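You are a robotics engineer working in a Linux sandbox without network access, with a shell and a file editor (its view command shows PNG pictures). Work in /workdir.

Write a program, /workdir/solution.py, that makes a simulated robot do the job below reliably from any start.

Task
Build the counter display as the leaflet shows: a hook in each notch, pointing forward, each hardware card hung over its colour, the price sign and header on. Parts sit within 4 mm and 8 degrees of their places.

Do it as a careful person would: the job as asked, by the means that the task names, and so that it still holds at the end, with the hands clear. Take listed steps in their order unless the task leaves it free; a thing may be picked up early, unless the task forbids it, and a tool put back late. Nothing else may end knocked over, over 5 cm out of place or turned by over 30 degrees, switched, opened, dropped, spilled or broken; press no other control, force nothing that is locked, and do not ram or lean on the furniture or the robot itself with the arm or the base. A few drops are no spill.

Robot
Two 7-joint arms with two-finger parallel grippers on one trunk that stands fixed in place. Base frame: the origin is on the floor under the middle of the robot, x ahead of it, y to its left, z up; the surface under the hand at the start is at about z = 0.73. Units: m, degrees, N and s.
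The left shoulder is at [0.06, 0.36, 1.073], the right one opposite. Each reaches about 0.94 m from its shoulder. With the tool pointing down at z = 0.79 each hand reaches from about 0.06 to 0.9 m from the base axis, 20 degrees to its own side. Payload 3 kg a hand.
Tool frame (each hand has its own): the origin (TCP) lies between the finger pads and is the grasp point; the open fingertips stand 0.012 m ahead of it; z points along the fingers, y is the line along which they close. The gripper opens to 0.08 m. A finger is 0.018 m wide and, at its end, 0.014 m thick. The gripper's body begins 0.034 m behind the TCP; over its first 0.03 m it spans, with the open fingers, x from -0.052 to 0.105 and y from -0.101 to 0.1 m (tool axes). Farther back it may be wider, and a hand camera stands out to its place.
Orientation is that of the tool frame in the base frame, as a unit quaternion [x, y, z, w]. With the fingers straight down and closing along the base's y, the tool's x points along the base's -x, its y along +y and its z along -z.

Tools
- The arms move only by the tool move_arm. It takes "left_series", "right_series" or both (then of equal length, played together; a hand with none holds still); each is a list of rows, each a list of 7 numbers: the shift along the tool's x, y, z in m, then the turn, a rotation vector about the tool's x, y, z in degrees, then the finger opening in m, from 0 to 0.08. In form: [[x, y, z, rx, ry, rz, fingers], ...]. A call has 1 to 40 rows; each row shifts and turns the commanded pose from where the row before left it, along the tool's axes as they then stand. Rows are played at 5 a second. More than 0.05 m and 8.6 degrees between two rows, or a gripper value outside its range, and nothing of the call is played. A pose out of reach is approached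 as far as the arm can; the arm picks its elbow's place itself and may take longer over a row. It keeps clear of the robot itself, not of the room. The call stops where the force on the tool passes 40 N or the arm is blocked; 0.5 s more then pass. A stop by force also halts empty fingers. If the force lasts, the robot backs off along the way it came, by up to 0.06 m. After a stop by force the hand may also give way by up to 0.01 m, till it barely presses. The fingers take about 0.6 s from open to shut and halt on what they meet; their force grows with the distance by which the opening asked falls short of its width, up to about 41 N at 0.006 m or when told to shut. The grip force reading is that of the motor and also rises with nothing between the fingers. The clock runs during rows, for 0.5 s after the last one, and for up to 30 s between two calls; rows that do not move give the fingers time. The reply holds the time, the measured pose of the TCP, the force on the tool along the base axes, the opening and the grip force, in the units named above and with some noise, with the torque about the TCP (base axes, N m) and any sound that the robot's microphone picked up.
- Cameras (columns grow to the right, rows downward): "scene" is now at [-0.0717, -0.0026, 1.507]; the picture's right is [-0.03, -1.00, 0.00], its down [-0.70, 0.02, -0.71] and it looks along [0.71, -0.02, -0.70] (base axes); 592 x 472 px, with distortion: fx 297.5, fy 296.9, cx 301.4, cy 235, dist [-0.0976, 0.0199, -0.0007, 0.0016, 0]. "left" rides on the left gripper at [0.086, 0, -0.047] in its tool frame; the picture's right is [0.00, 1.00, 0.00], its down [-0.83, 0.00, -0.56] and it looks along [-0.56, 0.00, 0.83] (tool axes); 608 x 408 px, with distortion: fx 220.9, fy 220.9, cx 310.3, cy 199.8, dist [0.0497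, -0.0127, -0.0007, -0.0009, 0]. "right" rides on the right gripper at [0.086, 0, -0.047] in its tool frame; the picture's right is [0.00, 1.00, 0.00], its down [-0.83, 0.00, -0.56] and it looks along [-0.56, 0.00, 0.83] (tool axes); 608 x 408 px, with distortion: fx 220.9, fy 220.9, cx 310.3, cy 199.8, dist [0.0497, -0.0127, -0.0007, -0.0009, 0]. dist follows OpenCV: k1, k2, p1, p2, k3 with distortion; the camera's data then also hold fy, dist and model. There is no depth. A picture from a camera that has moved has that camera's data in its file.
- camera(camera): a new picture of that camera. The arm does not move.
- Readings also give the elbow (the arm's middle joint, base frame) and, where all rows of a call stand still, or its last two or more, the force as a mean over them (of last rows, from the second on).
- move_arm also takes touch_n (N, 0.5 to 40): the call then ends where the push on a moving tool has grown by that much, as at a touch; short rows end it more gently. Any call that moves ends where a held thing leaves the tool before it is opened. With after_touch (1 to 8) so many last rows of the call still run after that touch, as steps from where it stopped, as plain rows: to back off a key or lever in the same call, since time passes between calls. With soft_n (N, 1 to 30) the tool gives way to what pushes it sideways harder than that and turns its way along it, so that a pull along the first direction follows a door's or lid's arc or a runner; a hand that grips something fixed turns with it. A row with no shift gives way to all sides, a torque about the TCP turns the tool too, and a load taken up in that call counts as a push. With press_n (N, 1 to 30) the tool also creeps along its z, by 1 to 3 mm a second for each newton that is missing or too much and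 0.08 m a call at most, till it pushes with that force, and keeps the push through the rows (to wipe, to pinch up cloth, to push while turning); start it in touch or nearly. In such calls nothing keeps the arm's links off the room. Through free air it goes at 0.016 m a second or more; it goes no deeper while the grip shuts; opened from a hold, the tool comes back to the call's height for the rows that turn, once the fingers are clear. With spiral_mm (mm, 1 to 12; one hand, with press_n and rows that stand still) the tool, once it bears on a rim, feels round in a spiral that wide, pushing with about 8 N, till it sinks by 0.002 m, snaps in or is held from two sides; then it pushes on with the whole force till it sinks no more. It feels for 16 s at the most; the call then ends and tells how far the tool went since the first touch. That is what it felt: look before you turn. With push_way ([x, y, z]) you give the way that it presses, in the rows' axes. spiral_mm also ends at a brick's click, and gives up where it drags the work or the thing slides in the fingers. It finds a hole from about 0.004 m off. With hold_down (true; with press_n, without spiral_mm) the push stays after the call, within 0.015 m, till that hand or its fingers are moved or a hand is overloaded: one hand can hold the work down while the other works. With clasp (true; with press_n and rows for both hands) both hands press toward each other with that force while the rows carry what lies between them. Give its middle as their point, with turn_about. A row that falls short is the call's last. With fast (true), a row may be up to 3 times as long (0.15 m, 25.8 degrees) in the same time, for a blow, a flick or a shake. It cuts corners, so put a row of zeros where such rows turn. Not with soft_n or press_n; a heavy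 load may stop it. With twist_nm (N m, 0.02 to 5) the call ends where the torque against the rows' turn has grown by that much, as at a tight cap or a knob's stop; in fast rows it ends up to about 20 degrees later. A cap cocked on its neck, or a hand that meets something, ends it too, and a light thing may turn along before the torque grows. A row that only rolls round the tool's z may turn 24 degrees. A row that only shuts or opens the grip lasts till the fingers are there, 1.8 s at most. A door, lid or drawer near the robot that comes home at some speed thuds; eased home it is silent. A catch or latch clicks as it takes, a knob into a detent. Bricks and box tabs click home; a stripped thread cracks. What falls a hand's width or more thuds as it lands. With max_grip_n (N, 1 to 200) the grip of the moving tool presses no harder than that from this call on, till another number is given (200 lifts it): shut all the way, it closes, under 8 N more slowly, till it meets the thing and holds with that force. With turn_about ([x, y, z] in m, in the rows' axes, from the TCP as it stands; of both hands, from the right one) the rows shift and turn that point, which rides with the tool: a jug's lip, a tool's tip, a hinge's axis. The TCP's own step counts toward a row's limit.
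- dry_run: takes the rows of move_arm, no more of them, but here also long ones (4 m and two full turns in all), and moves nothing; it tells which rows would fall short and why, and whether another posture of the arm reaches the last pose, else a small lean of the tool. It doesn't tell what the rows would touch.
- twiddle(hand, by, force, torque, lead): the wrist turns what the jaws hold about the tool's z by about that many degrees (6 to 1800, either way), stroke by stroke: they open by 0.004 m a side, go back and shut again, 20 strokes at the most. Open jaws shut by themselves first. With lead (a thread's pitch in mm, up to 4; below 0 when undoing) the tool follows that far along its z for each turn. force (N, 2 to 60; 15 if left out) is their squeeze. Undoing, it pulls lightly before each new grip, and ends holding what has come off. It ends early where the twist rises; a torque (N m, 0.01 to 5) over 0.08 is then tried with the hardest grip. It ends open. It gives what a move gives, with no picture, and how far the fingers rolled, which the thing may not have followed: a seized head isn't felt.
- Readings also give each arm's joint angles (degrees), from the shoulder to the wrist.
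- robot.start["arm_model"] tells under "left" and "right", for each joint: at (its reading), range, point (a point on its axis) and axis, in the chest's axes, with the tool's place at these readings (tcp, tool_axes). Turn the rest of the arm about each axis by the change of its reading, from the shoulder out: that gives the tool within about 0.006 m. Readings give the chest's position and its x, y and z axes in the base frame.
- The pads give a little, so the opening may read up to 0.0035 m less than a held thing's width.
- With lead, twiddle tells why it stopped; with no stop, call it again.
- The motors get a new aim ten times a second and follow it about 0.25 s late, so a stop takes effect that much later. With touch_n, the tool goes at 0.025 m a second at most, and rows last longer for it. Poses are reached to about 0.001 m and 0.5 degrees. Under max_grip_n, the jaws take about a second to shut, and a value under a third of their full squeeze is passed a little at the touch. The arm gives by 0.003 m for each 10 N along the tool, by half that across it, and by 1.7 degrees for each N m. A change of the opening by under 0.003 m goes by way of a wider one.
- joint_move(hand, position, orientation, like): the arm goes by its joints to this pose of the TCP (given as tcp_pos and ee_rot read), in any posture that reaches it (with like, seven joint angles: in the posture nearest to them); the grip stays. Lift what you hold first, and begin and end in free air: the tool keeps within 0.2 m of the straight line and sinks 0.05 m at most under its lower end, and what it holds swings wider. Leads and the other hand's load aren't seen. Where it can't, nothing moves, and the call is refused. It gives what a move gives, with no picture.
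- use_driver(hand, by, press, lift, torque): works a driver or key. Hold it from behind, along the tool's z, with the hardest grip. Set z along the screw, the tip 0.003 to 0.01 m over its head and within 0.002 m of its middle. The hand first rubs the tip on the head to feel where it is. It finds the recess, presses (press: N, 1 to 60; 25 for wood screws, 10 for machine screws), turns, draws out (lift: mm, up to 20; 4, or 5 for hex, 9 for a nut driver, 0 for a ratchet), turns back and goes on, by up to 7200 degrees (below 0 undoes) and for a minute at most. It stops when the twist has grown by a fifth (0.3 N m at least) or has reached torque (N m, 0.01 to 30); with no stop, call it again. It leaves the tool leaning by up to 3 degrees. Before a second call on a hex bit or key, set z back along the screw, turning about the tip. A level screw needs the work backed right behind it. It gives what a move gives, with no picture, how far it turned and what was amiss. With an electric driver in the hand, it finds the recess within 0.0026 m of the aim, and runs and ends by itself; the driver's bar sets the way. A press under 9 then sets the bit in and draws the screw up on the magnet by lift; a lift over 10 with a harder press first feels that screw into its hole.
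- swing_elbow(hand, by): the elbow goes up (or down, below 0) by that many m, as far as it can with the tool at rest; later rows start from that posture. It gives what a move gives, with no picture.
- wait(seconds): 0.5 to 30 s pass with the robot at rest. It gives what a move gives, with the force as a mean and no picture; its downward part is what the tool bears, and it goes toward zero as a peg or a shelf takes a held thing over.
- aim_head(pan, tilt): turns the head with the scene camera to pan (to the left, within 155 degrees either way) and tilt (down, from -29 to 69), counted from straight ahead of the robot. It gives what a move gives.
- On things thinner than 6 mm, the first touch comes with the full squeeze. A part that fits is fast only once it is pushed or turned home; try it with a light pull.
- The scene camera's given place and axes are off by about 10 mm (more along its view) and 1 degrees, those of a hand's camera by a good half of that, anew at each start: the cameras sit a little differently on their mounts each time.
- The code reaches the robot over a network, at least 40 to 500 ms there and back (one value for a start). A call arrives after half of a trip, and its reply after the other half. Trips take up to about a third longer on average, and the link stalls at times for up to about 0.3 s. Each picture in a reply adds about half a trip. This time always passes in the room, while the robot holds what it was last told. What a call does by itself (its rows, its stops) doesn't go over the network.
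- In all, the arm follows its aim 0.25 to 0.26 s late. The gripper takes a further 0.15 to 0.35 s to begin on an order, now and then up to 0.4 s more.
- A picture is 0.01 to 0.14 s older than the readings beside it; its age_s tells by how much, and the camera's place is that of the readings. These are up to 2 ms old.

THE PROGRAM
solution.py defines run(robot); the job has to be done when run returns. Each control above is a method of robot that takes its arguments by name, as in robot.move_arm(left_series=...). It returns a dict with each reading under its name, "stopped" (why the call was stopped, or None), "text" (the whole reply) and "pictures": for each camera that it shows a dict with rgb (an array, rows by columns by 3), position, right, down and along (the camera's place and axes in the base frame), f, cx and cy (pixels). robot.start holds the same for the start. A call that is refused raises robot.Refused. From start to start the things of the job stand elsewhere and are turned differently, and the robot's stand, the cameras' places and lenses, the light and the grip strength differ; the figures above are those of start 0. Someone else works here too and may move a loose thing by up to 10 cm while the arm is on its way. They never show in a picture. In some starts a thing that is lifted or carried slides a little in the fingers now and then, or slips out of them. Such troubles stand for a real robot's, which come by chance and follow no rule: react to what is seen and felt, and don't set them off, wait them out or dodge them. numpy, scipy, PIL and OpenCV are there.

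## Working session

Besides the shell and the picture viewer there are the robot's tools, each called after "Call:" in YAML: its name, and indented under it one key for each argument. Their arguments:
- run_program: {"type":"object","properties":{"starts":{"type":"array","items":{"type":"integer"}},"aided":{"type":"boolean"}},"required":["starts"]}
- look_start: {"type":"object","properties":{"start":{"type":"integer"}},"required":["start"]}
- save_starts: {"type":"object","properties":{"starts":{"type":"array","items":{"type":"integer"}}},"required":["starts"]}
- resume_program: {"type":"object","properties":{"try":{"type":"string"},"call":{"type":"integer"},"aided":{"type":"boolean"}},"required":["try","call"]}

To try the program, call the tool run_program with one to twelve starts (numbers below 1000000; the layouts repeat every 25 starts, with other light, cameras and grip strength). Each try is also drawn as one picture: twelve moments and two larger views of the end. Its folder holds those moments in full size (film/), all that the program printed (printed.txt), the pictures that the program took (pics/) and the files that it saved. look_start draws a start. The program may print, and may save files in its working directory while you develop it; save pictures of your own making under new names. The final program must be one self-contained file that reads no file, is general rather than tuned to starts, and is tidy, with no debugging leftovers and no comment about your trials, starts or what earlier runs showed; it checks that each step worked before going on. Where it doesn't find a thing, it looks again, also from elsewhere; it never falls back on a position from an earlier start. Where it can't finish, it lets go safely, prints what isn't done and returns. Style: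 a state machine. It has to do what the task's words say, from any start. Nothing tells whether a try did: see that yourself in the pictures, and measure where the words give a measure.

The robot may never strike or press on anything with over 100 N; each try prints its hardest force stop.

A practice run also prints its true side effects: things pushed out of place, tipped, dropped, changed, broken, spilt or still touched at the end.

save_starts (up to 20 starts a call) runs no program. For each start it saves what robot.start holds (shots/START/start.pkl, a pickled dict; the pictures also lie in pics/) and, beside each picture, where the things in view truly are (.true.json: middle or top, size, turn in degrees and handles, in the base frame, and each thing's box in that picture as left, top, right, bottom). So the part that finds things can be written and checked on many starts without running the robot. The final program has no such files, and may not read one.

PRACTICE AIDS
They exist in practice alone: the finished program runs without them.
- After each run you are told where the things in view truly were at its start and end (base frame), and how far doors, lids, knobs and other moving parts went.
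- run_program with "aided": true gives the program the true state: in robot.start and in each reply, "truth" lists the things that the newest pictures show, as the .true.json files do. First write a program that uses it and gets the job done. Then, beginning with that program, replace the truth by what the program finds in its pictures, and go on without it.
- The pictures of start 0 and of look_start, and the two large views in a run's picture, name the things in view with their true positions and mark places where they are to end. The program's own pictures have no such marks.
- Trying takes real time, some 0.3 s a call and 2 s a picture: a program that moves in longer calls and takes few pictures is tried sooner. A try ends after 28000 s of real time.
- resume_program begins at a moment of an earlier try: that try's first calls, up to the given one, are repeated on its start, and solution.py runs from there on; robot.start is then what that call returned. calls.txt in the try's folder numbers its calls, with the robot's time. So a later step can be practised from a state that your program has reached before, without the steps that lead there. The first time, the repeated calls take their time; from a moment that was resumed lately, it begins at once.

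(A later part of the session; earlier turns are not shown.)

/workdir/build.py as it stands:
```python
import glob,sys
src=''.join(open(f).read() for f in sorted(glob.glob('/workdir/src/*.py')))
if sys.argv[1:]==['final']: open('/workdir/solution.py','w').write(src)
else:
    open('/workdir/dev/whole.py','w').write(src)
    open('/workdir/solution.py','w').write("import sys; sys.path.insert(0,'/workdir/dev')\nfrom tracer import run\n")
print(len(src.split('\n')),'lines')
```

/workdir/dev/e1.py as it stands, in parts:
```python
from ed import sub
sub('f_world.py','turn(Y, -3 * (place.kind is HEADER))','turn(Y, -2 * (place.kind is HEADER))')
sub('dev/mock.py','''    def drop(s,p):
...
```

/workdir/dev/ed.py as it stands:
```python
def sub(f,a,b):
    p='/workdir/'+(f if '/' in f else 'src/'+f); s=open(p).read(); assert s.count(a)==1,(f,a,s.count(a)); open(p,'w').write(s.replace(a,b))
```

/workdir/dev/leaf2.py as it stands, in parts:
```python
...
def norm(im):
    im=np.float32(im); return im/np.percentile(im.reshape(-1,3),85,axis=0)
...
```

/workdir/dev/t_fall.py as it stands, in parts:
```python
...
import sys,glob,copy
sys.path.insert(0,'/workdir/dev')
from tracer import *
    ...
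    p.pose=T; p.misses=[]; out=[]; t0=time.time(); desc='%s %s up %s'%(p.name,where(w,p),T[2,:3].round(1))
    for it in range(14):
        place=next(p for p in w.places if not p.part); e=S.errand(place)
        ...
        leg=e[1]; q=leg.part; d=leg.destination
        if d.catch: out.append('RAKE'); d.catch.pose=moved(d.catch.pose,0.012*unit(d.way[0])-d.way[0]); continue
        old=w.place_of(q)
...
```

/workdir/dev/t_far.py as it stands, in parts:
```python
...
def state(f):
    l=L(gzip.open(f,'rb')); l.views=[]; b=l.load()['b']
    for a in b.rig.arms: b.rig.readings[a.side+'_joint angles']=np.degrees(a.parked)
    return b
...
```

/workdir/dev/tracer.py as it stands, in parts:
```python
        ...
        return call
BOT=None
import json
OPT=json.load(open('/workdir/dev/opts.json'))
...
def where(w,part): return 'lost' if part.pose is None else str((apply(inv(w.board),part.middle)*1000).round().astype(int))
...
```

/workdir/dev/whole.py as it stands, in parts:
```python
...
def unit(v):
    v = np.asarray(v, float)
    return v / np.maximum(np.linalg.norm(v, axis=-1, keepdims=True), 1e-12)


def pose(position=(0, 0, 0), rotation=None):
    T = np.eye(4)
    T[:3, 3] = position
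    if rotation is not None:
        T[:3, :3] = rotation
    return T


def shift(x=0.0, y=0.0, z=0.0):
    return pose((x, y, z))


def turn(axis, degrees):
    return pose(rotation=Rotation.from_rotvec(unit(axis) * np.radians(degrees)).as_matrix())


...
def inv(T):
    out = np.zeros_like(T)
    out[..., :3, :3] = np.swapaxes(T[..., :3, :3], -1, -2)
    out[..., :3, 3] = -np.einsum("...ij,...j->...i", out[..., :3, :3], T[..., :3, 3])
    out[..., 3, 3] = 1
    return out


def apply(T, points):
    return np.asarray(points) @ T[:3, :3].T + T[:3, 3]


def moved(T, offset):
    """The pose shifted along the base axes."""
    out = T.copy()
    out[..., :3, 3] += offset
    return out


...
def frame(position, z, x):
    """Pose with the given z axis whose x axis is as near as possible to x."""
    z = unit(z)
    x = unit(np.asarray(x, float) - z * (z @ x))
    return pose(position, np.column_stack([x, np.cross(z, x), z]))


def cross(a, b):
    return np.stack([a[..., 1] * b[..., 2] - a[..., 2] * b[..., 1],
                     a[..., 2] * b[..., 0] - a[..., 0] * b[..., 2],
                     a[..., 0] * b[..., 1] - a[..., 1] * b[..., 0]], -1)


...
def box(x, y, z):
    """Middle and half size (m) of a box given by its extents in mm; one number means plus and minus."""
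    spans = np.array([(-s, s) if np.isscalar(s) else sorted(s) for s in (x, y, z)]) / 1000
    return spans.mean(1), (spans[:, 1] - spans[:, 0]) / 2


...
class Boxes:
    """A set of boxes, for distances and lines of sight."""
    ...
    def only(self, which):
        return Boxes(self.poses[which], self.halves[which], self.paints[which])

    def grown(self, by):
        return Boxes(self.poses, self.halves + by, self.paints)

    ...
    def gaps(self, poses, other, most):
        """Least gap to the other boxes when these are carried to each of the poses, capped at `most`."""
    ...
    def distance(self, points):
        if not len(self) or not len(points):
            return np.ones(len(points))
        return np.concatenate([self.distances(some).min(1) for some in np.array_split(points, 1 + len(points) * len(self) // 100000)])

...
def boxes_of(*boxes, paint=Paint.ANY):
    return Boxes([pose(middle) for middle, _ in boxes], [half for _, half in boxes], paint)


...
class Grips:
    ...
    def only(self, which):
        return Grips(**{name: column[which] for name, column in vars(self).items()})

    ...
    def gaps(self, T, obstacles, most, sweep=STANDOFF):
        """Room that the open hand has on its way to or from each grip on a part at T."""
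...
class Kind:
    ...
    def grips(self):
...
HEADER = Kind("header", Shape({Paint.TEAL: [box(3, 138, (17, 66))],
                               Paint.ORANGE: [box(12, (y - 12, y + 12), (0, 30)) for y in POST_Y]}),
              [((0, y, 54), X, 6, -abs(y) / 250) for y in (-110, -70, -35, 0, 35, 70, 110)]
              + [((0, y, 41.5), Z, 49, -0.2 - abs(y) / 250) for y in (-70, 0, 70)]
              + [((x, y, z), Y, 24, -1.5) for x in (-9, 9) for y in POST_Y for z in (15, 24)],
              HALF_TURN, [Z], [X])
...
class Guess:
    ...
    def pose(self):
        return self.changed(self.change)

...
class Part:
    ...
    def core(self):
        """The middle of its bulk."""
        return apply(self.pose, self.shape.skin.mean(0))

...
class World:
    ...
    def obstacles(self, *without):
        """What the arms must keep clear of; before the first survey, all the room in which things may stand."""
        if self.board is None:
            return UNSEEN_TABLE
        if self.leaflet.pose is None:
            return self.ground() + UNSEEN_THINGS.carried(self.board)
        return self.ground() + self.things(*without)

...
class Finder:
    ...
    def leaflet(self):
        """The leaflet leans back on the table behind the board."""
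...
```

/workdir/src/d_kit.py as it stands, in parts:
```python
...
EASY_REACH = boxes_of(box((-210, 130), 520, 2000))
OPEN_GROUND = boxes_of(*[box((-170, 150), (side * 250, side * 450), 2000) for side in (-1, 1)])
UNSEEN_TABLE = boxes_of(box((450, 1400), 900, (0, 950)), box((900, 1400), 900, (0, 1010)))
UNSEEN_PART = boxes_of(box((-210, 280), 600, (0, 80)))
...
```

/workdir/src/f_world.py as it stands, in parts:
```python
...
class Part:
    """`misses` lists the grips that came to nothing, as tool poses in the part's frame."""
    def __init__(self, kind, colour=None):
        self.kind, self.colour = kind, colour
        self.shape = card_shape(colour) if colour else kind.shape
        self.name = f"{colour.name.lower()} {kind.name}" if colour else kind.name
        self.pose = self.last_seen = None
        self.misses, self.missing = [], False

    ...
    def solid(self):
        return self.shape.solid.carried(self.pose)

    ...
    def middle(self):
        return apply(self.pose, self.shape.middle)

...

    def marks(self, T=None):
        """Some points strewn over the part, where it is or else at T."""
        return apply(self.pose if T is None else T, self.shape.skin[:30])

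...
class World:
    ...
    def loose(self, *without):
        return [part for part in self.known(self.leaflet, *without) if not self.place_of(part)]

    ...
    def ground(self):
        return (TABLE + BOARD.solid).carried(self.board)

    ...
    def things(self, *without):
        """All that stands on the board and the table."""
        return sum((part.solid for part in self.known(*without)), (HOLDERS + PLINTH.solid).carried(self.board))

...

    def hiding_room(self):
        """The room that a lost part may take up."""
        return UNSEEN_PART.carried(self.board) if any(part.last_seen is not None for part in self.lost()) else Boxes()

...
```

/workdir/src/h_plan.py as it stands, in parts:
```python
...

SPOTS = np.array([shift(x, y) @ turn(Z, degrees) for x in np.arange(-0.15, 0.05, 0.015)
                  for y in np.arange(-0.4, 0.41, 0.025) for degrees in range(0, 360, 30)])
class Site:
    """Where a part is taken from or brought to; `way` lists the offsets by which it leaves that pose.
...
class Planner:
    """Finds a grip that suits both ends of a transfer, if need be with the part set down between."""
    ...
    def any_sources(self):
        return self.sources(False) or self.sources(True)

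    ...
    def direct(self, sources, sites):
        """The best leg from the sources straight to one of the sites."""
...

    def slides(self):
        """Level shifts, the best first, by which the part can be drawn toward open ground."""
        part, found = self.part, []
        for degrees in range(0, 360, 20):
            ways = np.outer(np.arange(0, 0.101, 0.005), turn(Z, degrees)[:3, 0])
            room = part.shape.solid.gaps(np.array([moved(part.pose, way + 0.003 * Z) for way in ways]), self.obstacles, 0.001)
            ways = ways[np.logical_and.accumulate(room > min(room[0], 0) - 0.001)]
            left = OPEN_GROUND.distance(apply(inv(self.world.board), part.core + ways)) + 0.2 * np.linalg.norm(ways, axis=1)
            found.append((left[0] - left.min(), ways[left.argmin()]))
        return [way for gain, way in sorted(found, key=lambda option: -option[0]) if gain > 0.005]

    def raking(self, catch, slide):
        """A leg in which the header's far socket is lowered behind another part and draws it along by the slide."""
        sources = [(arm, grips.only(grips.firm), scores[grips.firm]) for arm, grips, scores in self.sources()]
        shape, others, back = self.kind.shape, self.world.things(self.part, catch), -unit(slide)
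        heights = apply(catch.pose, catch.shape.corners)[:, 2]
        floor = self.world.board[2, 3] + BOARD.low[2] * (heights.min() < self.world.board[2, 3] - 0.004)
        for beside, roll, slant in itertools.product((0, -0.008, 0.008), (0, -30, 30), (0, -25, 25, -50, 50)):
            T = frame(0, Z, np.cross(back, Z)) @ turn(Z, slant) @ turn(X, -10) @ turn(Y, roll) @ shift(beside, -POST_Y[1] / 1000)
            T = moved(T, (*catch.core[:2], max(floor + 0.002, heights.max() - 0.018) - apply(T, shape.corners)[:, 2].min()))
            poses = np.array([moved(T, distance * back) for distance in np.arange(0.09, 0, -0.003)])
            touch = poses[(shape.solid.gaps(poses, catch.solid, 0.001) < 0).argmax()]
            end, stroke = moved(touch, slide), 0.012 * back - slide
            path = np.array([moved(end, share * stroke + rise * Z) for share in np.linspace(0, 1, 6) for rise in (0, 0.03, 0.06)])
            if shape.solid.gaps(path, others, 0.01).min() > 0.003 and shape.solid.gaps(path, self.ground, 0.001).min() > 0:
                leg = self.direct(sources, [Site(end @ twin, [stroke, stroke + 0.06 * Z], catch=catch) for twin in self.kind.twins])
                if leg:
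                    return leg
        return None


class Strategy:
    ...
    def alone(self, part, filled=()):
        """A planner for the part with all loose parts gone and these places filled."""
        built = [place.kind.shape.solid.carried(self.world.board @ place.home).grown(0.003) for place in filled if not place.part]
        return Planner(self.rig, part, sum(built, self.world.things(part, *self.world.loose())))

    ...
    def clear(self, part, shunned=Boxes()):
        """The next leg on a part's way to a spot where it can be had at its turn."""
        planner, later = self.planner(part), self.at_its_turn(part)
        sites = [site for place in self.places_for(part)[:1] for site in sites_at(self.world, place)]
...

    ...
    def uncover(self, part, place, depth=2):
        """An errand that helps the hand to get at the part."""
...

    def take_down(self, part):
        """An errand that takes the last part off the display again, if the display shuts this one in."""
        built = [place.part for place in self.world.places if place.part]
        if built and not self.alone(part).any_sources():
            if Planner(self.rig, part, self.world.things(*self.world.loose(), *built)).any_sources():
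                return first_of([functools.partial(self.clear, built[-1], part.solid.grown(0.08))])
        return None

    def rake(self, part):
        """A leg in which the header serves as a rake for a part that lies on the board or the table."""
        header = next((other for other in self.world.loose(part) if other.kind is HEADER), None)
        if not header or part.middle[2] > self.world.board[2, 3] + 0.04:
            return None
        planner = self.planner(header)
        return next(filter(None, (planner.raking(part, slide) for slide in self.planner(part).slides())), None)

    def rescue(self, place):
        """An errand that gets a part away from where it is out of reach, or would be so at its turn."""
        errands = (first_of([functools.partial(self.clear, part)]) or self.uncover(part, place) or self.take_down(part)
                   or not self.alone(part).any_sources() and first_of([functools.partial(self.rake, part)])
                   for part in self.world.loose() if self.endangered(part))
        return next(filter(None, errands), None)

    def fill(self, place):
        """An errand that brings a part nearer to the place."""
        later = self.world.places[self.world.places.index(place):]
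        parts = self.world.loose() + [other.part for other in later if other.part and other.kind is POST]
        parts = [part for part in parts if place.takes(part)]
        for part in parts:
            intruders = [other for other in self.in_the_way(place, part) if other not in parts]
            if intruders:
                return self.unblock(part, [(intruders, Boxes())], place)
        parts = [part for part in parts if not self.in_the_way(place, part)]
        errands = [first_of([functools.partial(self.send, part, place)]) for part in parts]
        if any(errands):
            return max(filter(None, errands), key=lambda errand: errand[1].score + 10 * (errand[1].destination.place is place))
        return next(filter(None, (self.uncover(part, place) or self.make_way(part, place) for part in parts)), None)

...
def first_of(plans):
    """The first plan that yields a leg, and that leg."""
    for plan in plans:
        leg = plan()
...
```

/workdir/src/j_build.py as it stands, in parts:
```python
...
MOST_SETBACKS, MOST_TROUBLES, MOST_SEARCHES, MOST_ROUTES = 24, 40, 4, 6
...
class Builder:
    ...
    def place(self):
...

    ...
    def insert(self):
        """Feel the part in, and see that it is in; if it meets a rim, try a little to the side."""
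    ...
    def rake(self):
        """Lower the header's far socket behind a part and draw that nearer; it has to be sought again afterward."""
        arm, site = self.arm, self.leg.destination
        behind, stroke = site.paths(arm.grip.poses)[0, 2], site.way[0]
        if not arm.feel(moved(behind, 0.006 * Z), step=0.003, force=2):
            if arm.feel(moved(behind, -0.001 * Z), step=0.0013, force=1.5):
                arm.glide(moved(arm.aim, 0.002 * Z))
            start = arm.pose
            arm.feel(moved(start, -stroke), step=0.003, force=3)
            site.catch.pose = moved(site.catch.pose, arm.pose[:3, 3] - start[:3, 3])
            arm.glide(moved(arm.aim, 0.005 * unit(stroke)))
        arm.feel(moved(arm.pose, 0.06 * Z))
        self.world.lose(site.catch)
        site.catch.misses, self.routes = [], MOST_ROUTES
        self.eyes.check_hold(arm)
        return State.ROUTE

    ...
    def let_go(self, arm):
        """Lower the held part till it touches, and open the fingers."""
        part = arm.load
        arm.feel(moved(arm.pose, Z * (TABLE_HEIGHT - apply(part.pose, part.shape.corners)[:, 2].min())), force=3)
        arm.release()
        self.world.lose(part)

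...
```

```bash
cd /workdir; export OMP_NUM_THREADS=1; cat > /tmp/e3.py <<'E'
import sys,re; sys.path.insert(0,'/workdir/dev')
from ed import sub
sub('h_plan.py','''        for degrees in range(0, 360, 20):
            ways = np.outer(np.arange(0, 0.101, 0.005), turn(Z, degrees)[:3, 0])''','''        for degrees in range(0, 360, 15):
            ways = np.outer(np.arange(0, 0.101, 0.005), (self.world.board @ turn(Z, degrees))[:3, 0] * (1, 1, 0))''')
s=open('/workdir/src/h_plan.py').read()
a=s.index('    def take_down(self, part):'); b=s.index('    def fill(self, place):')
s=s[:a]+'''    def rake(self, part):
        """A leg in which the header serves as a rake for a part that lies on the board or the table."""
        header = next((other for other in self.world.loose(part) if other.kind is HEADER), None)
        if not header or part.rakings >= MOST_RAKINGS or part.middle[2] > self.world.board[2, 3] + 0.04:
            return None
        planner = self.planner(header)
        return next(filter(None, (planner.raking(part, slide) for slide in self.planner(part).slides())), None)

    def take_down(self, part):
        """A leg that takes the last part off the display again, if this one could be had without the display."""
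        built = [place.part for place in self.world.places if place.part]
        if built and Planner(self.rig, part, self.world.things(*self.world.loose(), *built)).any_sources():
            return self.clear(built[-1], part.solid.grown(0.08))
        return None

    def rescue(self, place):
        """An errand that gets a part away from where it is out of reach, or would be so at its turn."""
        for part in filter(self.endangered, self.world.loose()):
            errand = first_of([functools.partial(self.clear, part)]) or self.uncover(part, place)
            if not errand and not self.alone(part).any_sources():
                errand = first_of(functools.partial(plan, part) for plan in (self.rake, self.take_down))
            if errand:
                return errand
        return None

'''+s[b:]
open('/workdir/src/h_plan.py','w').write(s)
sub('h_plan.py','''SPOTS = np.array(''','''MOST_RAKINGS = 7
SPOTS = np.array(''')
sub('f_world.py','''        self.misses, self.missing = [], False''','''        self.misses, self.rakings, self.missing = [], 0, False''')
sub('j_build.py','''        site.catch.misses, self.routes = [], MOST_ROUTES
''','''        site.catch.misses, self.routes = [], MOST_ROUTES
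        site.catch.rakings += 1
''')
sub('dev/tracer.py',"BOT=None\n","BOT=None; Part.rakings=0; Site.catch=None\n")
E
python /tmp/e3.py; python build.py; timeout 250 python dev/t_state.py runs/025_start157/state0439_choose.pk 5;  (FAR=1 timeout 400 python dev/t_fall.py card 30 1 20 21 > /tmp/a.txt 2>&1 & FAR=1 timeout 400 python dev/t_fall.py hook 30 1 24 10 > /tmp/b.txt 2>&1; wait); cat /tmp/a.txt /tmp/b.txt | cut -c1-200
```

```text
2863 lines
rake hook [222  65   2] left tilt 30 az -13 cam -0.1 stroke [ -0.2 -77.    0. ] pinch [   0. -110.   54.] 1s
rake hook [222 130   2] left tilt 30 az -13 cam -0.1 stroke [ -0.2 -97.    0. ] pinch [  0. -35.  54.] 1s
hook[222 215   2] up [0. 0. 1.] w21~ left (tilt 45 az -16 cam +0.7) -> [-90 150  12] [-0. -0.  1.] 1s
hook[-90 150  12] up [-0. -0.  1.] w21 left (tilt 15 az -90 cam +0.3) -> hook over red [ 0. -0.  1.] 0s
red card[ 160 -240    8] up [ 1. -0.  0.] w46 right (tilt 30 az 66 cam +0.5) -> [-105  150    7] [ 1. -0. -0.] 1s
blue card yellow card [ 49  34 131] [-0.  0.  1.] yellow w46>spot left tilt 76 az -1 cam +1.0 -> [-15. 250.   7.] [1. 0. 0.] tilt 15 az 0 cam -0.3 slack 0.0
yellow card red card [ 50 102 133] [-0.  0.  1.] red ca w46>spot left tilt 76 az -1 cam +1.0 -> [-135.  275.    7.] [ 1. -0.  0.] tilt 15 az -90 cam -0.3 slack 0.0
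red card hook [ 56 102 177] [0.1 0.  1. ] hook w21>spot left tilt 15 az -76 cam -0.3 -> [-60. 150.  12.] [0. 0. 1.] tilt 15 az 0 cam -0.3 slack 0.0
hook over red hook [ 55  34 177] [0.1 0.  1. ] hook w21>spot right tilt 16 az 71 cam +0.3 -> [-90.   0.  12.] [0. 0. 1.] tilt 15 az -180 cam +0.3 slack 0.0
hook over yellow hook [ 56 -34 179] [0. 0. 1.] hook w21>spot right tilt 16 az 86 cam +0.3 -> [ -60. -175.   12.] [ 0. -0.  1.] tilt 15 az -30 cam +0.3 slack 0.0
hook over blue hook [  57 -102  179] [-0. -0.  1.] hook w21>spot right tilt 13 az 93 cam -0.2 -> [-120. -400.   12.] [-0. -0.  1.] tilt 15 az 60 cam -0.3 slack 0.0
hook over green crossbar [ 84  -1 179] [ 0. -0.  1.] crossb w20>spot left tilt 90 az 0 cam -0.0 -> [ -0. 400.  12.] [ 1.  0. -0.] tilt 0 az 179 cam +0.0 slack 0.0
crossbar price sign [23  1 37] [-0.  0.  1.] price  w4>spot right tilt 1 az 161 cam -0.0 -> [-100. -300.   21.] [-0.  0.  1.] tilt 0 az 179 cam -0.0 slack 0.0
price sign post [ 84 150 113] [-0. -0.  1.] post w18>spot left tilt 75 az 0 cam +1.0 -> [-90. 200.   9.] [-1.  0.  0.] tilt 15 az -90 cam -0.3 slack 0.0
left post post [  85 -150  113] [0. 0. 1.] post w18>spot right tilt 61 az 90 cam -0.9 -> [-105. -200.    9.] [-1. -0.  0.] tilt 30 az 60 cam +0.5 slack 0.0
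right post blue card [ 220 -209   -3] [ 1. -0.  0.] * w46~>spot right tilt 25 az -10 cam +0.4 -> [ -60. -350.    7.] [ 1.  0. -0.] tilt 25 az 90 cam +0.4 slack 0.0
right post post [-105 -200    9] [-1. -0.  0.] post w18>place right tilt 30 az 60 cam +0.5 -> [  86. -150.  111.] [0. 0. 1.] tilt 60 az 90 cam -0.9 slack 0.0
left post post [-90 200   9] [-1.  0.  0.] post w18>place left tilt 15 az -90 cam -0.3 -> [ 86. 150. 111.] [-0.  0.  1.] tilt 75 az 0 cam +1.0 slack 0.0
20 blue card [ 255 -189   -3] up [ 1. -0.  0.] | RAKE; yellow w46>spot; red ca w46>spot; hook w21>spot; hook w21>spot; hook w21>spot; hook w21>spot; crossb w20>spot; price  w4>spot; post w18>spot; pos
green card blue card [ 50 -34 131] [-0. -0.  1.] blue c w31>spot left tilt 77 az -2 cam +1.0 -> [-15. 250.   7.] [ 1. -0.  0.] tilt 15 az -0 cam -0.3 slack 0.0
blue card yellow card [ 48  33 131] [-0.  0.  1.] yellow w46~>spot left tilt 46 az -1 cam -0.7 -> [-135.  275.    7.] [ 1. -0. -0.] tilt 45 az -90 cam +0.7 slack 0.0
yellow card red card [ 49 101 133] [-0.  0.  1.] red ca w46>spot left tilt 76 az -2 cam +1.0 -> [-15. 350.   7.] [ 1. -0.  0.] tilt 15 az -0 cam -0.3 slack 0.0
red card hook [ 56 101 178] [ 0.1 -0.   1. ] hook w21>spot right tilt 15 az 76 cam -0.3 -> [-60. 150.  12.] [ 0. -0.  1.] tilt 15 az -0 cam -0.3 slack 0.0
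hook over red hook [ 55  33 176] [ 0.1 -0.   1. ] hook w21>spot right tilt 16 az 64 cam -0.3 -> [ -45. -150.   12.] [ 0. -0.  1.] tilt 15 az -0 cam -0.3 slack 0.0
hook over yellow hook [ 55 -34 176] [ 0.1 -0.   1. ] hook w21>spot right tilt 8 az -4 cam +0.0 -> [-75.   0.  12.] [ 0. -0.  1.] tilt 0 az -126 cam +0.0 slack 0.0
hook over blue hook [  56 -101  179] [ 0.  -0.1  1. ] hook w21>spot right tilt 11 az 87 cam +0.2 -> [-120. -400.   12.] [0. 0. 1.] tilt 15 az -120 cam +0.3 slack 0.0
hook over green crossbar [ 85   0 179] [-0.  0.  1.] crossb w14>spot right tilt 0 az 174 cam -0.0 -> [-90. 250.  12.] [-0. -0.  1.] tilt 0 az -126 cam +0.0 slack 0.0
crossbar price sign [23  0 36] [ 0. -0.  1.] price  w4>spot right tilt 0 az -64 cam +0.0 -> [-100. -300.   21.] [-0. -0.  1.] tilt 0 az -126 cam +0.0 slack 0.0
price sign post [ 85 151 113] [-0. -0.  1.] post w18>spot left tilt 75 az -0 cam +1.0 -> [ 45. 400.   9.] [-1.  0.  0.] tilt 15 az -0 cam -0.3 slack 0.0
left post post [  85 -151  114] [ 0. -0.  1.] post w18>spot right tilt 60 az 1 cam -0.9 -> [ -75. -225.    9.] [-1.  0. -0.] tilt 30 az -90 cam +0.5 slack 0.0
right post green card [ 187 -234   -3] [1. 0. 0.] * w44>spot right tilt 30 az -23 cam +0.5 -> [  30. -250.    7.] [1. 0. 0.] tilt 30 az -0 cam +0.5 slack 0.0
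21 green card [ 219 -245   -3] up [1. 0. 0.] | RAKE; RAKE; blue c w31>spot; yellow w46~>spot; red ca w46>spot; hook w21>spot; hook w21>spot; hook w21>spot; hook w21>spot; crossb w14>spot; price  w4>sp
card 0 of 30
hook over yellow hook [159 377  21] [-0.5 -0.   0.9] hook w3~>spot left tilt 14 az 22 cam +0.2 -> [-150.  375.   12.] [ 0. -0.  1.] tilt 45 az -90 cam +0.7 slack 0.0
hook over yellow hook [-150  375   12] [ 0. -0.  1.] hook w21>place right tilt 15 az 0 cam -0.3 -> [ 55.  33. 184.] [0. 0. 1.] tilt 15 az 89 cam -0.3 slack 0.0
24 hook [293 277  -2] up [-0.  1. -0.] | RAKE; RAKE; hook w3~>spot; hook w21>place; NONE Z [ 0.8 -0.6 -0. ] src [] | 16s
hook over blue yellow card [ 168 -404    6] [ 0.9  0.5 -0. ] yellow w44~>spot right tilt 19 az 1 cam -0.3 -> [-135.  300.    7.] [ 1.  0. -0.] tilt 50 az -0 cam -0.8 slack 0.0
hook over blue hook [-23 348  12] [0. 0. 1.] hook w21>spot left tilt 0 az 67 cam +0.0 -> [-60. 150.  12.] [0. 0. 1.] tilt 0 az 163 cam +0.0 slack 0.0
hook over blue hook [-60 150  12] [0. 0. 1.] hook w21>place right tilt 0 az 163 cam +0.0 -> [ 56. -34. 184.] [0. 0. 1.] tilt 0 az 6 cam +0.0 slack 0.0
hook over yellow hook [187 447   2] [-0.  0.  1.] * w21>spot left tilt 45 az -24 cam +0.7 -> [-120.  225.   12.] [-0.  0.  1.] tilt 45 az -90 cam +0.7 slack 0.0
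hook over yellow hook [-120  225   12] [-0.  0.  1.] * w21>place right tilt 15 az 90 cam -0.3 -> [ 56.  34. 184.] [0. 0. 1.] tilt 15 az 90 cam -0.3 slack 0.0
10 hook [233 493   2] up [-0.  0.  1.] | RAKE; yellow w44~>spot; RAKE; hook w21>spot; hook w21>place; * w21>spot; * w21>place | 12s
hook 1 of 30
```

```bash
cd /workdir; export OMP_NUM_THREADS=1; cat > /tmp/e3.py <<'E'
import sys,re; sys.path.insert(0,'/workdir/dev')
from ed import sub
sub('h_plan.py','''(0, -30, 30), (0, -25, 25, -50, 50)):''','''(0, -30, 30), sorted(range(-100, 101, 25), key=abs)):''')
sub('dev/t_fall.py',"out.append('RAKE');","out.append('RAKE%s'%(d.way[0][:2]*-1000).round());")
E
python /tmp/e3.py; python build.py; timeout 250 python dev/t_state.py runs/025_start157/state0439_choose.pk 3;  (FAR=1 timeout 400 python dev/t_fall.py card 30 1 20 21 > /tmp/a.txt 2>&1 & FAR=1 timeout 400 python dev/t_fall.py hook 30 1 24 10 > /tmp/b.txt 2>&1; wait); cat /tmp/a.txt /tmp/b.txt | grep "|" | cut -c1-200
```

```text
2863 lines
rake hook [222  65   2] left tilt 30 az -13 cam -0.1 stroke [ -0.2 -77.    0. ] pinch [   0. -110.   54.] 1s
rake hook [222 130   2] left tilt 30 az -13 cam -0.1 stroke [ -0.2 -97.    0. ] pinch [  0. -35.  54.] 1s
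hook[222 215   2] up [0. 0. 1.] w21~ left (tilt 45 az -16 cam +0.7) -> [-90 150  12] [-0. -0.  1.] 1s
20 blue card [ 255 -189   -3] up [ 1. -0.  0.] | RAKE[-45. -26.]; yellow w46>spot; red ca w46>spot; hook w21>spot; hook w21>spot; hook w21>spot; hook w21>spot; crossb w20>spot; price  w4>spot; post w1
21 green card [ 219 -245   -3] up [1. 0. 0.] | RAKE[-33.  33.]; RAKE[-14. -23.]; blue c w31>spot; yellow w46~>spot; red ca w46>spot; hook w21>spot; hook w21>spot; hook w21>spot; hook w21>spot; crossb 
24 hook [293 277  -2] up [-0.  1. -0.] | RAKE[-112.   -0.]; RAKE[-37.  -0.]; hook w3~>spot; hook w21>place; NONE Z [ 0.8 -0.6 -0. ] src [] | 17s
10 hook [233 493   2] up [-0.  0.  1.] | RAKE[-19. -11.]; yellow w44~>spot; RAKE[-54. -54.]; hook w21>spot; hook w21>place; * w21>spot; * w21>place | 13s
```

```bash
cd /workdir; export OMP_NUM_THREADS=1; ls /tmp/fall_*_1_2*; cat > /tmp/t.py <<'E'
import sys; sys.path.insert(0,'/workdir/dev')
from t_far import *
def why(b,p):
  w=b.world; S=b.strategy; S.slack=0; catch=p; h=next(p for p in w.loose() if p.kind is HEADER); self=S.planner(h)
  print(where(w,p),p.pose[:3,2],'board',w.board[1,3]*1000,[q.name+where(w,q) for q in w.loose()], 'leaflet',apply(inv(w.board),w.leaflet.pose[:3,3])*1000)
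  print([(s*1000).round() for s in S.planner(p).slides()], 'src',len(S.planner(p).any_sources()),len(S.alone(p).any_sources()))
  for slide in S.planner(p).slides()[:2]:
        print('slide',slide*1000)
        sources = [(arm, grips.only(grips.firm), scores[grips.firm]) for arm, grips, scores in self.sources()]
        shape, others, back = self.kind.shape, self.world.things(self.part, catch), -unit(slide)
        heights = apply(catch.pose, catch.shape.corners)[:, 2]
        floor = self.world.board[2, 3] + BOARD.low[2] * (heights.min() < self.world.board[2, 3] - 0.004)
        for roll in (0,-30,30,-55,55):
          o=''
          for slant in range(-100,101,25):
            T = frame(0, Z, np.cross(back, Z)) @ turn(Z, slant) @ turn(X, -10) @ turn(Y, roll) @ shift(y=-POST_Y[1] / 1000)
            T = moved(T, (*catch.core[:2], max(floor + 0.002, heights.max() - 0.018) - apply(T, shape.corners)[:, 2].min()))
            poses = np.array([moved(T, distance * back) for distance in np.arange(0.09, 0, -0.003)])
            touch = poses[(shape.solid.gaps(poses, catch.solid, 0.001) < 0).argmax()]
            end, stroke = moved(touch, slide), 0.012 * back - slide
            path = np.array([moved(end, share * stroke + rise * Z) for share in np.linspace(0, 1, 6) for rise in (0, 0.03, 0.06)])
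            leg = self.direct(sources, [Site(end @ twin, [stroke, stroke + 0.06 * Z], catch=catch) for twin in self.kind.twins])
            o+=' | %d: %.0f %.0f %.0f %s'%(slant,1000*shape.solid.gaps(path, w.leaflet.solid, 0.01).min(),1000*shape.solid.gaps(path, w.things(h,catch,w.leaflet), 0.01).min(),1000*shape.solid.gaps(path, self.ground, 0.001).min(),'LEG' if leg else '')
          print(roll,o)
for n in (20,21):
    b=state('/tmp/fall_card_1_%d.pk'%n); p=max(b.world.loose(),key=lambda p:p.middle[0]); why(b,p)
b=state('/tmp/fall_hook_1_24.pk'); p=max(b.world.loose(),key=lambda p:p.middle[0]); why(b,p)
E
sed -i "s/    for it in range(14):/    for it in range(int(os.environ.get('IT',14))):/" dev/t_fall.py; IT=1 FAR=1 python dev/t_fall.py card 30 1 20 >/dev/null;  IT=2 FAR=1 python dev/t_fall.py card 30 1 21 > /dev/null; python /tmp/t.py
```

```text
/tmp/fall_card_1_20.pk
/tmp/fall_card_1_21.pk
/tmp/fall_hook_1_24.pk
[ 220 -209   -3] [-1.   0.2  0. ] board -80.81803914048415 ['header[-126    0   33]', 'blue card[ 220 -209   -3]', 'green card[  34 -385    8]'] leaflet [247.7  78.9  -6.3]
[] src 0 0
[ 187 -234   -3] [-0.4 -0.9  0. ] board -130.71024512051207 ['header[-124    0   33]', 'green card[ 187 -234   -3]'] leaflet [213.1  71.2  -2.4]
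[] src 0 0
[168 277  -2] [ 0.8 -0.6 -0. ] board -130.46107631208878 ['header[-125    0   33]', 'red card[-43 225   8]', 'yellow card[ -60 -419    7]', 'blue card[-155 -327    7]', 'green card[   3 -319   12]', 'hook[168 277  -2]'] leaflet [226.8 -85.9  -2.7]
[] src 0 0
```

```bash
cd /workdir; export OMP_NUM_THREADS=1; cat > /tmp/e3.py <<'E'
import sys,re; sys.path.insert(0,'/workdir/dev')
from ed import sub
sub('d_kit.py','''OPEN_GROUND = boxes_of(*[box((-170, 150), (side * 250, side * 450), 2000) for side in (-1, 1)])
''','')
sub('f_world.py','''    def hiding_room(self):''','''    def remoteness(self, points):
        """How far each of the points is from the open ground that lies to either side of the display."""
        x, y, _ = apply(inv(self.board), points).T
        return np.maximum(x, 0) + np.maximum(np.abs(np.abs(y) - 0.36) - 0.07, 0)

    def hiding_room(self):''')
sub('h_plan.py',"OPEN_GROUND.distance(apply(inv(self.world.board), part.core + ways))","self.world.remoteness(part.core + ways)")
E
python /tmp/e3.py; python build.py; (FAR=1 timeout 500 python dev/t_fall.py card 40 2 > /tmp/a.txt 2>&1 & FAR=1 timeout 500 python dev/t_fall.py hook 30 2  > /tmp/b.txt 2>&1; wait); FAR=1 timeout 100 python dev/t_fall.py card 30 1 20 21 | grep "|" | cut -c1-200; cat /tmp/a.txt /tmp/b.txt | cut -c1-180
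```

```text
2867 lines
20 blue card [ 255 -189   -3] up [ 1. -0.  0.] | RAKE[-45. -26.]; RAKE[  0. -92.]; * w46~>spot; * w46>place | 4s
21 green card [ 219 -245   -3] up [1. 0. 0.] | RAKE[-13. -50.]; * w44~>spot; * w46>place | 2s
0 blue card [ 217 -299   -3] up [ 1. -0.  0.] | * w44~>spot; * w46>place | 1s
1 green card [ 309 -433   -3] up [ 1. -0. -0.] | RAKE[-103.   28.]; * w31~>spot; * w46>place | 2s
2 red card [ 226 -265    2] up [ 0.9 -0.3  0. ] | * w44>spot; * w46>place | 1s
3 green card [ 265 -525   -3] up [1. 0. 0.] | RAKE[-56.  97.]; RAKE[-28.  16.]; * w44~>spot; * w46>place | 2s
4 blue card [ 268 -458   -3] up [ 1.  0. -0.] | RAKE[-58.  34.]; * w31~>spot; * w46>place | 2s
5 red card [ 223 -493   -3] up [ 1.  0. -0.] | * w46>spot; * w46>place | 1s
6 green card [ 232 -431   -3] up [ 1. -0.  0.] | RAKE[-26.   7.]; * w46~>spot; * w31>place | 2s
7 green card [ 239 -170   -3] up [ 1. -0. -0.] | RAKE[-31.  -8.]; RAKE[   0. -112.]; * w46>spot; * w46>place | 6s
8 yellow card [ 265 -323   -3] up [ 1. -0.  0.] | RAKE[-62.   0.]; * w46~>spot; * w46>place | 2s
9 blue card [ 224 -419   -3] up [1. 0. 0.] | RAKE[-28. -16.]; header w6>spot; NONE Z [-0.6 -0.8  0. ] src [] | 6s
10 green card [ 294 -448   -3] up [ 1. -0. -0.] | RAKE[-103.   28.]; * w44~>spot; * w46>place | 2s
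11 blue card [ 202 -406    0] up [ 1.  -0.   0.1] | * w46>spot; * w46>place | 1s
12 red card [ 296 -317   -3] up [ 1. -0. -0.] | RAKE[-112.    0.]; * w44>spot; * w46>place | 2s
13 red card [ 268 -274   -3] up [ 1. -0.  0.] | RAKE[-54. -31.]; * w46~>spot; * w46>place | 2s
14 red card [ 260 -370   -3] up [ 1.  0. -0.] | blue c w46>spot; * w46~>spot; * w46>place | 3s
15 yellow card [ 238 -339   -3] up [ 1.  0. -0.] | RAKE[-36.  10.]; * w46~>spot; * w46>place | 2s
16 red card [ 284 -556   -3] up [ 1.  0. -0.] | RAKE[-79.  79.]; * w46~>spot; * w46>spot; * w46>place | 3s
17 blue card [ 205 -323   -3] up [ 1. -0. -0.] | * w44~>spot; * w46>place | 1s
18 green card [ 267 -543   -3] up [1. 0. 0.] | RAKE[-79.  79.]; * w46~>spot; * w46>place | 2s
19 blue card [ 244 -298   -3] up [1. 0. 0.] | RAKE[-42.   0.]; * w46~>spot; * w46>place | 2s
20 green card [ 206 -464   -3] up [ 1. -0. -0.] | RAKE[-12.  45.]; * w44~>spot; * w46>place | 1s
21 blue card [ 300 -287   -3] up [ 1. -0. -0.] | RAKE[-67. -38.]; green  w44~>spot; * w46~>spot; * w46>place | 3s
22 blue card [ 304 -300   -3] up [1. 0. 0.] | RAKE[-112.    0.]; * w44>spot; * w46>place | 1s
23 red card [ 238 -408   -3] up [ 1.  0. -0.] | RAKE[-47.   0.]; * w44~>spot; * w46>place | 2s
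24 blue card [ 261 -469   -3] up [1. 0. 0.] | RAKE[-75.  44.]; * w44>spot; * w46>place | 2s
25 blue card [ 209 -439   -2] up [ 1.  -0.  -0.1] | * w31~>spot; * w46>place | 1s
26 blue card [ 304 -175   -3] up [1. 0. 0.] | RAKE[-79. -79.]; RAKE[-31. -54.]; * w44~>spot; * w46>place | 2s
27 blue card [ 301 -452   -3] up [ 1.  0. -0.] | RAKE[-108.   29.]; * w44~>spot; * w46>place | 1s
28 yellow card [ 204 -322    0] up [ 1.  -0.   0.1] | * w44~>spot; * w46>place | 2s
29 green card [ 281 -532   -3] up [ 1.  0. -0.] | RAKE[-56.  97.]; * w46~>spot; * w46>place | 2s
30 yellow card [ 241 -418   -3] up [1. 0. 0.] | * w46~>spot; * w46>place | 1s
31 red card [ 274 -504   -3] up [1. 0. 0.] | RAKE[-93.  54.]; * w31~>spot; * w46>place | 2s
32 green card [ 232 -409   -3] up [ 1. -0.  0.] | * w46~>spot; * w46>place | 2s
33 yellow card [ 289 -539   -3] up [1. 0. 0.] | RAKE[-79.  79.]; RAKE[-26.  45.]; * w44~>spot; * w46>place | 3s
34 red card [ 286 -542   -3] up [1. 0. 0.] | RAKE[-79.  79.]; * w46~>spot; * w44>spot; * w46>place | 3s
35 blue card [ 285 -437   -3] up [1. 0. 0.] | RAKE[-102.    0.]; * w44>spot; * w46>place | 2s
36 red card [ 250 -486   -3] up [ 1. -0.  0.] | * w46~>spot; * w46>place | 1s
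37 yellow card [ 245 -343   -3] up [ 1. -0. -0.] | RAKE[-60.  16.]; * w44>spot; * w46>place | 2s
38 yellow card [ 241 -371   -3] up [ 1.  0. -0.] | * w46~>spot; * w46>place | 1s
39 blue card [ 217 -502   -3] up [ 1. -0. -0.] | RAKE[-112.   -0.]; * w44~>spot; * w46>place | 2s
card 39 of 40
0 hook [275 280  -2] up [ 0. -1. -0.] | RAKE[-21.  36.]; RAKE[-72.   0.]; * w21~>spot; * w21>place | 4s
1 hook [233 169   2] up [ 0. -0.  1.] | RAKE[-51.  88.]; * w21~>spot; * w21>place | 5s
2 hook [264 225   2] up [-0. -0.  1.] | RAKE[-80.  46.]; RAKE[ 0. 57.]; * w21~>spot; * w21>place | 5s
3 hook [265 525  -2] up [ 0.  1. -0.] | RAKE[-79. -79.]; hook w21>spot; hook w21>place; hook w21>spot; hook w21>place; * w24~>spot; * w21>place | 22s
4 hook [268 458  -2] up [ 0. -1. -0.] | RAKE[-75. -43.]; hook w21>spot; hook w21>place; hook w16>spot; hook w21>place; * w21>spot; * w21>spot; * w21>place | 11s
5 hook [223 493   2] up [ 0. -0.  1.] | hook w21>spot; hook w21>place; * w21>spot; * w21>place | 7s
6 hook [209 151  -2] up [ 0. -1.  0.] | RAKE[-19. -11.]; yellow w44~>spot; RAKE[-29. 108.]; RAKE[-8. 31.]; * w21~>spot; hook w21>place; * w21>place | 10s
7 hook [268 404  -2] up [-0.  1. -0.] | RAKE[-112.   -0.]; hook w21>spot; hook w21>place; hook w21>spot; hook w21>place; * w21~>spot; * w21>spot; hook w16>spot; * w21>spot; * w21>p
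8 hook [265 323   2] up [-0. -0.  1.] | RAKE[-74.  20.]; hook w16>spot; hook w21>place; hook w16>spot; hook w21>place; hook w16>spot; hook w21>place; NONE Z [0. 0. 1.] src [] | 41s
9 hook [224 419  -2] up [ 0. -1.  0.] | hook w16>place; hook w21>spot; hook w21>place; * w21~>spot; * w21>place | 7s
10 hook [294 448   2] up [-0. -0.  1.] | RAKE[-99. -26.]; hook w3~>spot; hook w21>place; * w3~>spot; * w21>place | 4s
11 hook [202 406  -2] up [-0.  1. -0.] | hook w16>spot; hook w21>place; * w21>spot; * w21>spot; * w16>place | 14s
12 hook [296 317   2] up [-0.  0.  1.] | RAKE[-99.  26.]; hook w16>spot; hook w21>place; hook w16>place; NONE Z [ 0. -0.  1.] src [] | 26s
13 hook [268 274   2] up [-0.  0.  1.] | RAKE[-57.   0.]; RAKE[-33.  33.]; hook w21>place; hook w16>place; hook w16>spot; hook w21>place; * w21>spot; * w21>place | 9s
14 hook [260 370   2] up [ 0. -0.  1.] | RAKE[-84. -22.]; * w21~>spot; * w21>place | 1s
15 hook [258 192  -2] up [ 0.  1. -0.] | RAKE[-79.  79.]; * w21~>spot; * w21>place | 3s
16 hook [284 556  -2] up [0. 1. 0.] | RAKE[-79. -79.]; hook w21>place; hook w16>spot; hook w21>place; * w21>spot; * w21>place | 12s
17 hook [205 323   5] up [-0.1 -0.   1. ] | * w3~>spot; * w21>place | 1s
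18 hook [267 543   2] up [0. 0. 1.] | RAKE[-79. -79.]; hook w21>spot; hook w21>place; * w21>place | 6s
19 hook [244 298  -2] up [ 0. -1.  0.] | * w21~>spot; * w21>place | 2s
20 hook [254 204  -2] up [-0.  1.  0.] | RAKE[-79.  79.]; hook w16>spot; hook w21>place; hook w21>spot; hook w21>place; hook w21>spot; hook w21>place; * w24~>spot; * w21>spot; * w2
21 hook [300 287   2] up [ 0. -0.  1.] | RAKE[-108.   29.]; hook w16>spot; hook w21>place; * w21>spot; * w21>place | 4s
22 hook [273 412   2] up [-0. -0.  1.] | RAKE[-108.   29.]; * w16>place | 1s
23 hook [238 408  -2] up [ 0. -1. -0.] | hook w16>place; hook w16>spot; hook w21>place; hook w16>place; * w24~>spot; * w21>place | 8s
24 hook [261 469   2] up [0. 0. 1.] | * w16>spot; * w21>place | 1s
25 hook [209 439   2] up [-0. -0.  1.] | * w21>spot; * w21>place | 1s
26 hook [223 408   2] up [-0. -0.  1.] | RAKE[-58.  34.]; hook w21>spot; hook w21>place; hook w16>place; * w16>spot; * w21>place | 6s
27 hook [301 452   2] up [ 0. -0.  1.] | RAKE[-99. -26.]; hook w21>spot; hook w21>place; * w16>spot; * w21>place | 26s
28 hook [204 322   1] up [-0.1  1.  -0. ] | * w3~>spot; hook w21>place; * w21>spot; * w21>place | 6s
29 hook [281 532   2] up [ 0. -0.  1.] | RAKE[-79. -79.]; hook w16>spot; hook w21>place; * w16>spot; * w21>place | 4s
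hook 28 of 30
```

```bash
cd /workdir; cp -r src /tmp/src_bak16; export OMP_NUM_THREADS=1; cat > /tmp/t.py <<'E'
import sys; sys.path.insert(0,'/workdir/dev')
from t_far import *
for f in ('card_2_9','hook_2_8','hook_2_12'):
    b=state('/tmp/fall_%s.pk'%f); w=b.world; S=b.strategy; S.slack=0; p=max(w.loose(),key=lambda p:p.middle[0])
    print(f,where(w,p),p.pose[:3,:3].round(1).tolist(),'board',w.board[1,3]*1000,[q.name+where(w,q) for q in w.loose()])
    print('  slides',[(s*1000).round() for s in S.planner(p).slides()], 'src',len(S.planner(p).any_sources()),len(S.alone(p).any_sources()),'gap',p.solid.gaps(np.eye(4)[None],w.obstacles(p),0.1)*1000)
    for dx in (0,0.003,0.006,0.012):
        T=p.pose; p.pose=moved(T,X*dx); print('   dx',dx,len(S.planner(p).any_sources())); p.pose=T
E
python /tmp/t.py
```

```text
card_2_9 [ 206 -429   -3] [[0.0, -0.8, -0.6], [0.0, 0.6, -0.8], [1.0, 0.0, 0.0]] board -131.0711359908248 ['header[-60 275  33]', 'blue card[ 206 -429   -3]', 'green card[  43 -377    8]']
  slides [] src 0 0 gap [-0.]
   dx 0 0
   dx 0.003 0
   dx 0.006 0
   dx 0.012 0
hook_2_8 [202 340   2] [[0.8, -0.6, 0.0], [0.6, 0.8, 0.0], [-0.0, -0.0, 1.0]] board -130.71024512051207 ['header[-125    0   34]', 'red card[ -58 -175    8]', 'yellow card[-161 -201    7]', 'blue card[  36 -235    8]', 'green card[ -51 -424    8]', 'hook[202 340   2]']
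  slides [] src 0 0 gap [-1.2]
   dx 0 0
   dx 0.003 0
   dx 0.006 0
   dx 0.012 0
hook_2_12 [209 341   2] [[1.0, -0.0, 0.0], [0.0, 1.0, -0.0], [-0.0, 0.0, 1.0]] board -130.356210448587 ['header[-125    0   33]', 'red card[ -45 -312   12]', 'yellow card[  38 -259    7]', 'blue card[-105 -400    2]', 'green card[ -82 -207    7]', 'hook[209 341   2]']
  slides [] src 0 0 gap [-0.7]
   dx 0 0
   dx 0.003 0
   dx 0.006 1
   dx 0.012 1
```

```bash
cd /workdir; export OMP_NUM_THREADS=1; cat > /tmp/e3.py <<'E'
import sys,re; sys.path.insert(0,'/workdir/dev')
from ed import sub
s=open('/workdir/src/h_plan.py').read()
a=s.index('    def slides(self):'); b=s.index('    def raking(self')
s=s[:a]+'''    def slides(self):
        """Level shifts, the best first, by which the part can be drawn toward open ground.

        At the board's edge it swings round till its side lies along that, so only its heart has to stay clear there."""
        part, found = self.part, []
        heart = Boxes([shift(*part.core[:2], part.heights().min() + 0.005)], [np.median(part.shape.high - part.shape.low) / 2 * (X + Y)])
        for degrees in range(0, 360, 15):
            ways = np.outer(np.arange(0, 0.101, 0.005), (self.world.board @ turn(Z, degrees))[:3, 0] * (1, 1, 0))
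            shifts = np.array([pose(way) for way in ways])
            room = np.c_[part.solid.gaps(moved(shifts, 0.003 * Z), self.things, 0.001), heart.gaps(shifts, self.ground, 0.001)]
            ways = ways[np.logical_and.accumulate((room > np.minimum(room[0], 0) - 0.001).all(1))]
            left = self.world.remoteness(part.core + ways) + 0.2 * np.linalg.norm(ways, axis=1)
            found.append((left[0] - left.min(), ways[left.argmin()]))
        return [way for gain, way in sorted(found, key=lambda option: -option[0]) if gain > 0.005]

'''+s[b:]
open('/workdir/src/h_plan.py','w').write(s)
sub('h_plan.py',"heights = apply(catch.pose, catch.shape.corners)[:, 2]","heights = catch.heights()")
sub('f_world.py','''    def marks(self, T=None):''','''    def heights(self):
        return apply(self.pose, self.shape.corners)[:, 2]

    def marks(self, T=None):''')
sub('j_build.py',"TABLE_HEIGHT - apply(part.pose, part.shape.corners)[:, 2].min()","TABLE_HEIGHT - part.heights().min()")
E
python /tmp/e3.py; python build.py; python /tmp/t.py | grep -v "dx"; timeout 100 python dev/t_state.py runs/025_start157/state0439_choose.pk 3;  timeout 100 python dev/t_state.py runs/024_start145/state0806_choose.pk 3; grep -n "def raking" -A22 src/h_plan.py
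cat > dev/opts.json <<'E'
{"troubles":14,"seconds":640,
"rake":{"179":["hook","card"],"182":["hook","hook"],"175":["card","card"],"181":["card","hook"],"176":["card","hook"],"178":["hook","card"]}}
E
```

```text
2874 lines
card_2_9 [ 206 -429   -3] [[0.0, -0.8, -0.6], [0.0, 0.6, -0.8], [1.0, 0.0, 0.0]] board -131.0711359908248 ['header[-60 275  33]', 'blue card[ 206 -429   -3]', 'green card[  43 -377    8]']
  slides [array([-14.,   4.,   0.]), array([-14.,  14.,   0.]), array([-13.,   8.,   0.]), array([-14.,  -4.,   0.]), array([-10.,   0.,   0.]), array([-12.,  22.,   0.])] src 0 0 gap [-0.]
hook_2_8 [202 340   2] [[0.8, -0.6, 0.0], [0.6, 0.8, 0.0], [-0.0, -0.0, 1.0]] board -130.71024512051207 ['header[-125    0   34]', 'red card[ -58 -175    8]', 'yellow card[-161 -201    7]', 'blue card[  36 -235    8]', 'green card[ -51 -424    8]', 'hook[202 340   2]']
  slides [array([-35.,   0.,   0.]), array([-34.,   9.,   0.]), array([-34.,  -9.,   0.]), array([-35.,  20.,   0.]), array([-35., -20.,   0.]), array([-35.,  35.,  -0.]), array([-35., -35.,   0.]), array([-35.,  61.,  -0.]), array([-35., -61.,   0.])] src 0 0 gap [-1.2]
hook_2_12 [209 341   2] [[1.0, -0.0, 0.0], [0.0, 1.0, -0.0], [-0.0, 0.0, 1.0]] board -130.356210448587 ['header[-125    0   33]', 'red card[ -45 -312   12]', 'yellow card[  38 -259    7]', 'blue card[-105 -400    2]', 'green card[ -82 -207    7]', 'hook[209 341   2]']
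  slides [array([-48., -28.,   0.]), array([-48.,  27.,   0.]), array([-45.,  -0.,   0.]), array([-43., -12.,   0.]), array([-43.,  12.,   0.]), array([-46., -46.,   0.]), array([-46.,  46.,   0.]), array([-48.,  82.,   0.]), array([-30., -52.,   0.]), array([-23.,  87.,   0.])] src 0 0 gap [-0.7]
rake hook [222  65   2] left tilt 30 az -13 cam -0.1 stroke [ -0.2 -77.    0. ] pinch [   0. -110.   54.] 2s
rake hook [222 130   2] left tilt 30 az -13 cam -0.1 stroke [  -0.3 -112.     0. ] pinch [  0. -35.  54.] 1s
hook[222 230   2] up [0. 0. 1.] w21 left (tilt 45 az -5 cam +0.7) -> [-90 150  12] [-0. -0.  1.] 1s
rake yellow card [ 268 -412   -3] right tilt 20 az -0 cam -0.3 stroke [87.  -0.1 -0. ] pinch [   0. -110.   54.] 1s
yellow card[ 193 -412   -3] up [ 1.  0. -0.] w31~ right (tilt 45 az 42 cam +0.7) -> [-90   0   7] [ 1. -0.  0.] 2s
yellow card[-90   0   7] up [ 1. -0.  0.] w46 right (tilt 15 az -0 cam -0.3) -> yellow card [0. 0. 1.] 0s
291:    def raking(self, catch, slide):
292-        """A leg in which the header's far socket is lowered behind another part and draws it along by the slide."""
293-        sources = [(arm, grips.only(grips.firm), scores[grips.firm]) for arm, grips, scores in self.sources()]
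294-        shape, others, back = self.kind.shape, self.world.things(self.part, catch), -unit(slide)
295-        heights = catch.heights()
296-        floor = self.world.board[2, 3] + BOARD.low[2] * (heights.min() < self.world.board[2, 3] - 0.004)
297-        for beside, roll, slant in itertools.product((0, -0.008, 0.008), (0, -30, 30), sorted(range(-100, 101, 25), key=abs)):
298-            T = frame(0, Z, np.cross(back, Z)) @ turn(Z, slant) @ turn(X, -10) @ turn(Y, roll) @ shift(beside, -POST_Y[1] / 1000)
299-            T = moved(T, (*catch.core[:2], max(floor + 0.002, heights.max() - 0.018) - apply(T, shape.corners)[:, 2].min()))
300-            poses = np.array([moved(T, distance * back) for distance in np.arange(0.09, 0, -0.003)])
301-            touch = poses[(shape.solid.gaps(poses, catch.solid, 0.001) < 0).argmax()]
302-            end, stroke = moved(touch, slide), 0.012 * back - slide
303-            path = np.array([moved(end, share * stroke + rise * Z) for share in np.linspace(0, 1, 6) for rise in (0, 0.03, 0.06)])
304-            if shape.solid.gaps(path, others, 0.01).min() > 0.003 and shape.solid.gaps(path, self.ground, 0.001).min() > 0:
305-                leg = self.direct(sources, [Site(end @ twin, [stroke, stroke + 0.06 * Z], catch=catch) for twin in self.kind.twins])
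306-                if leg:
307-                    return leg
308-        return None
309-
310-
311-class Strategy:
312-    """Decides which part to move next and where to: first those that the display would shut in, then the next in order.
313-
```

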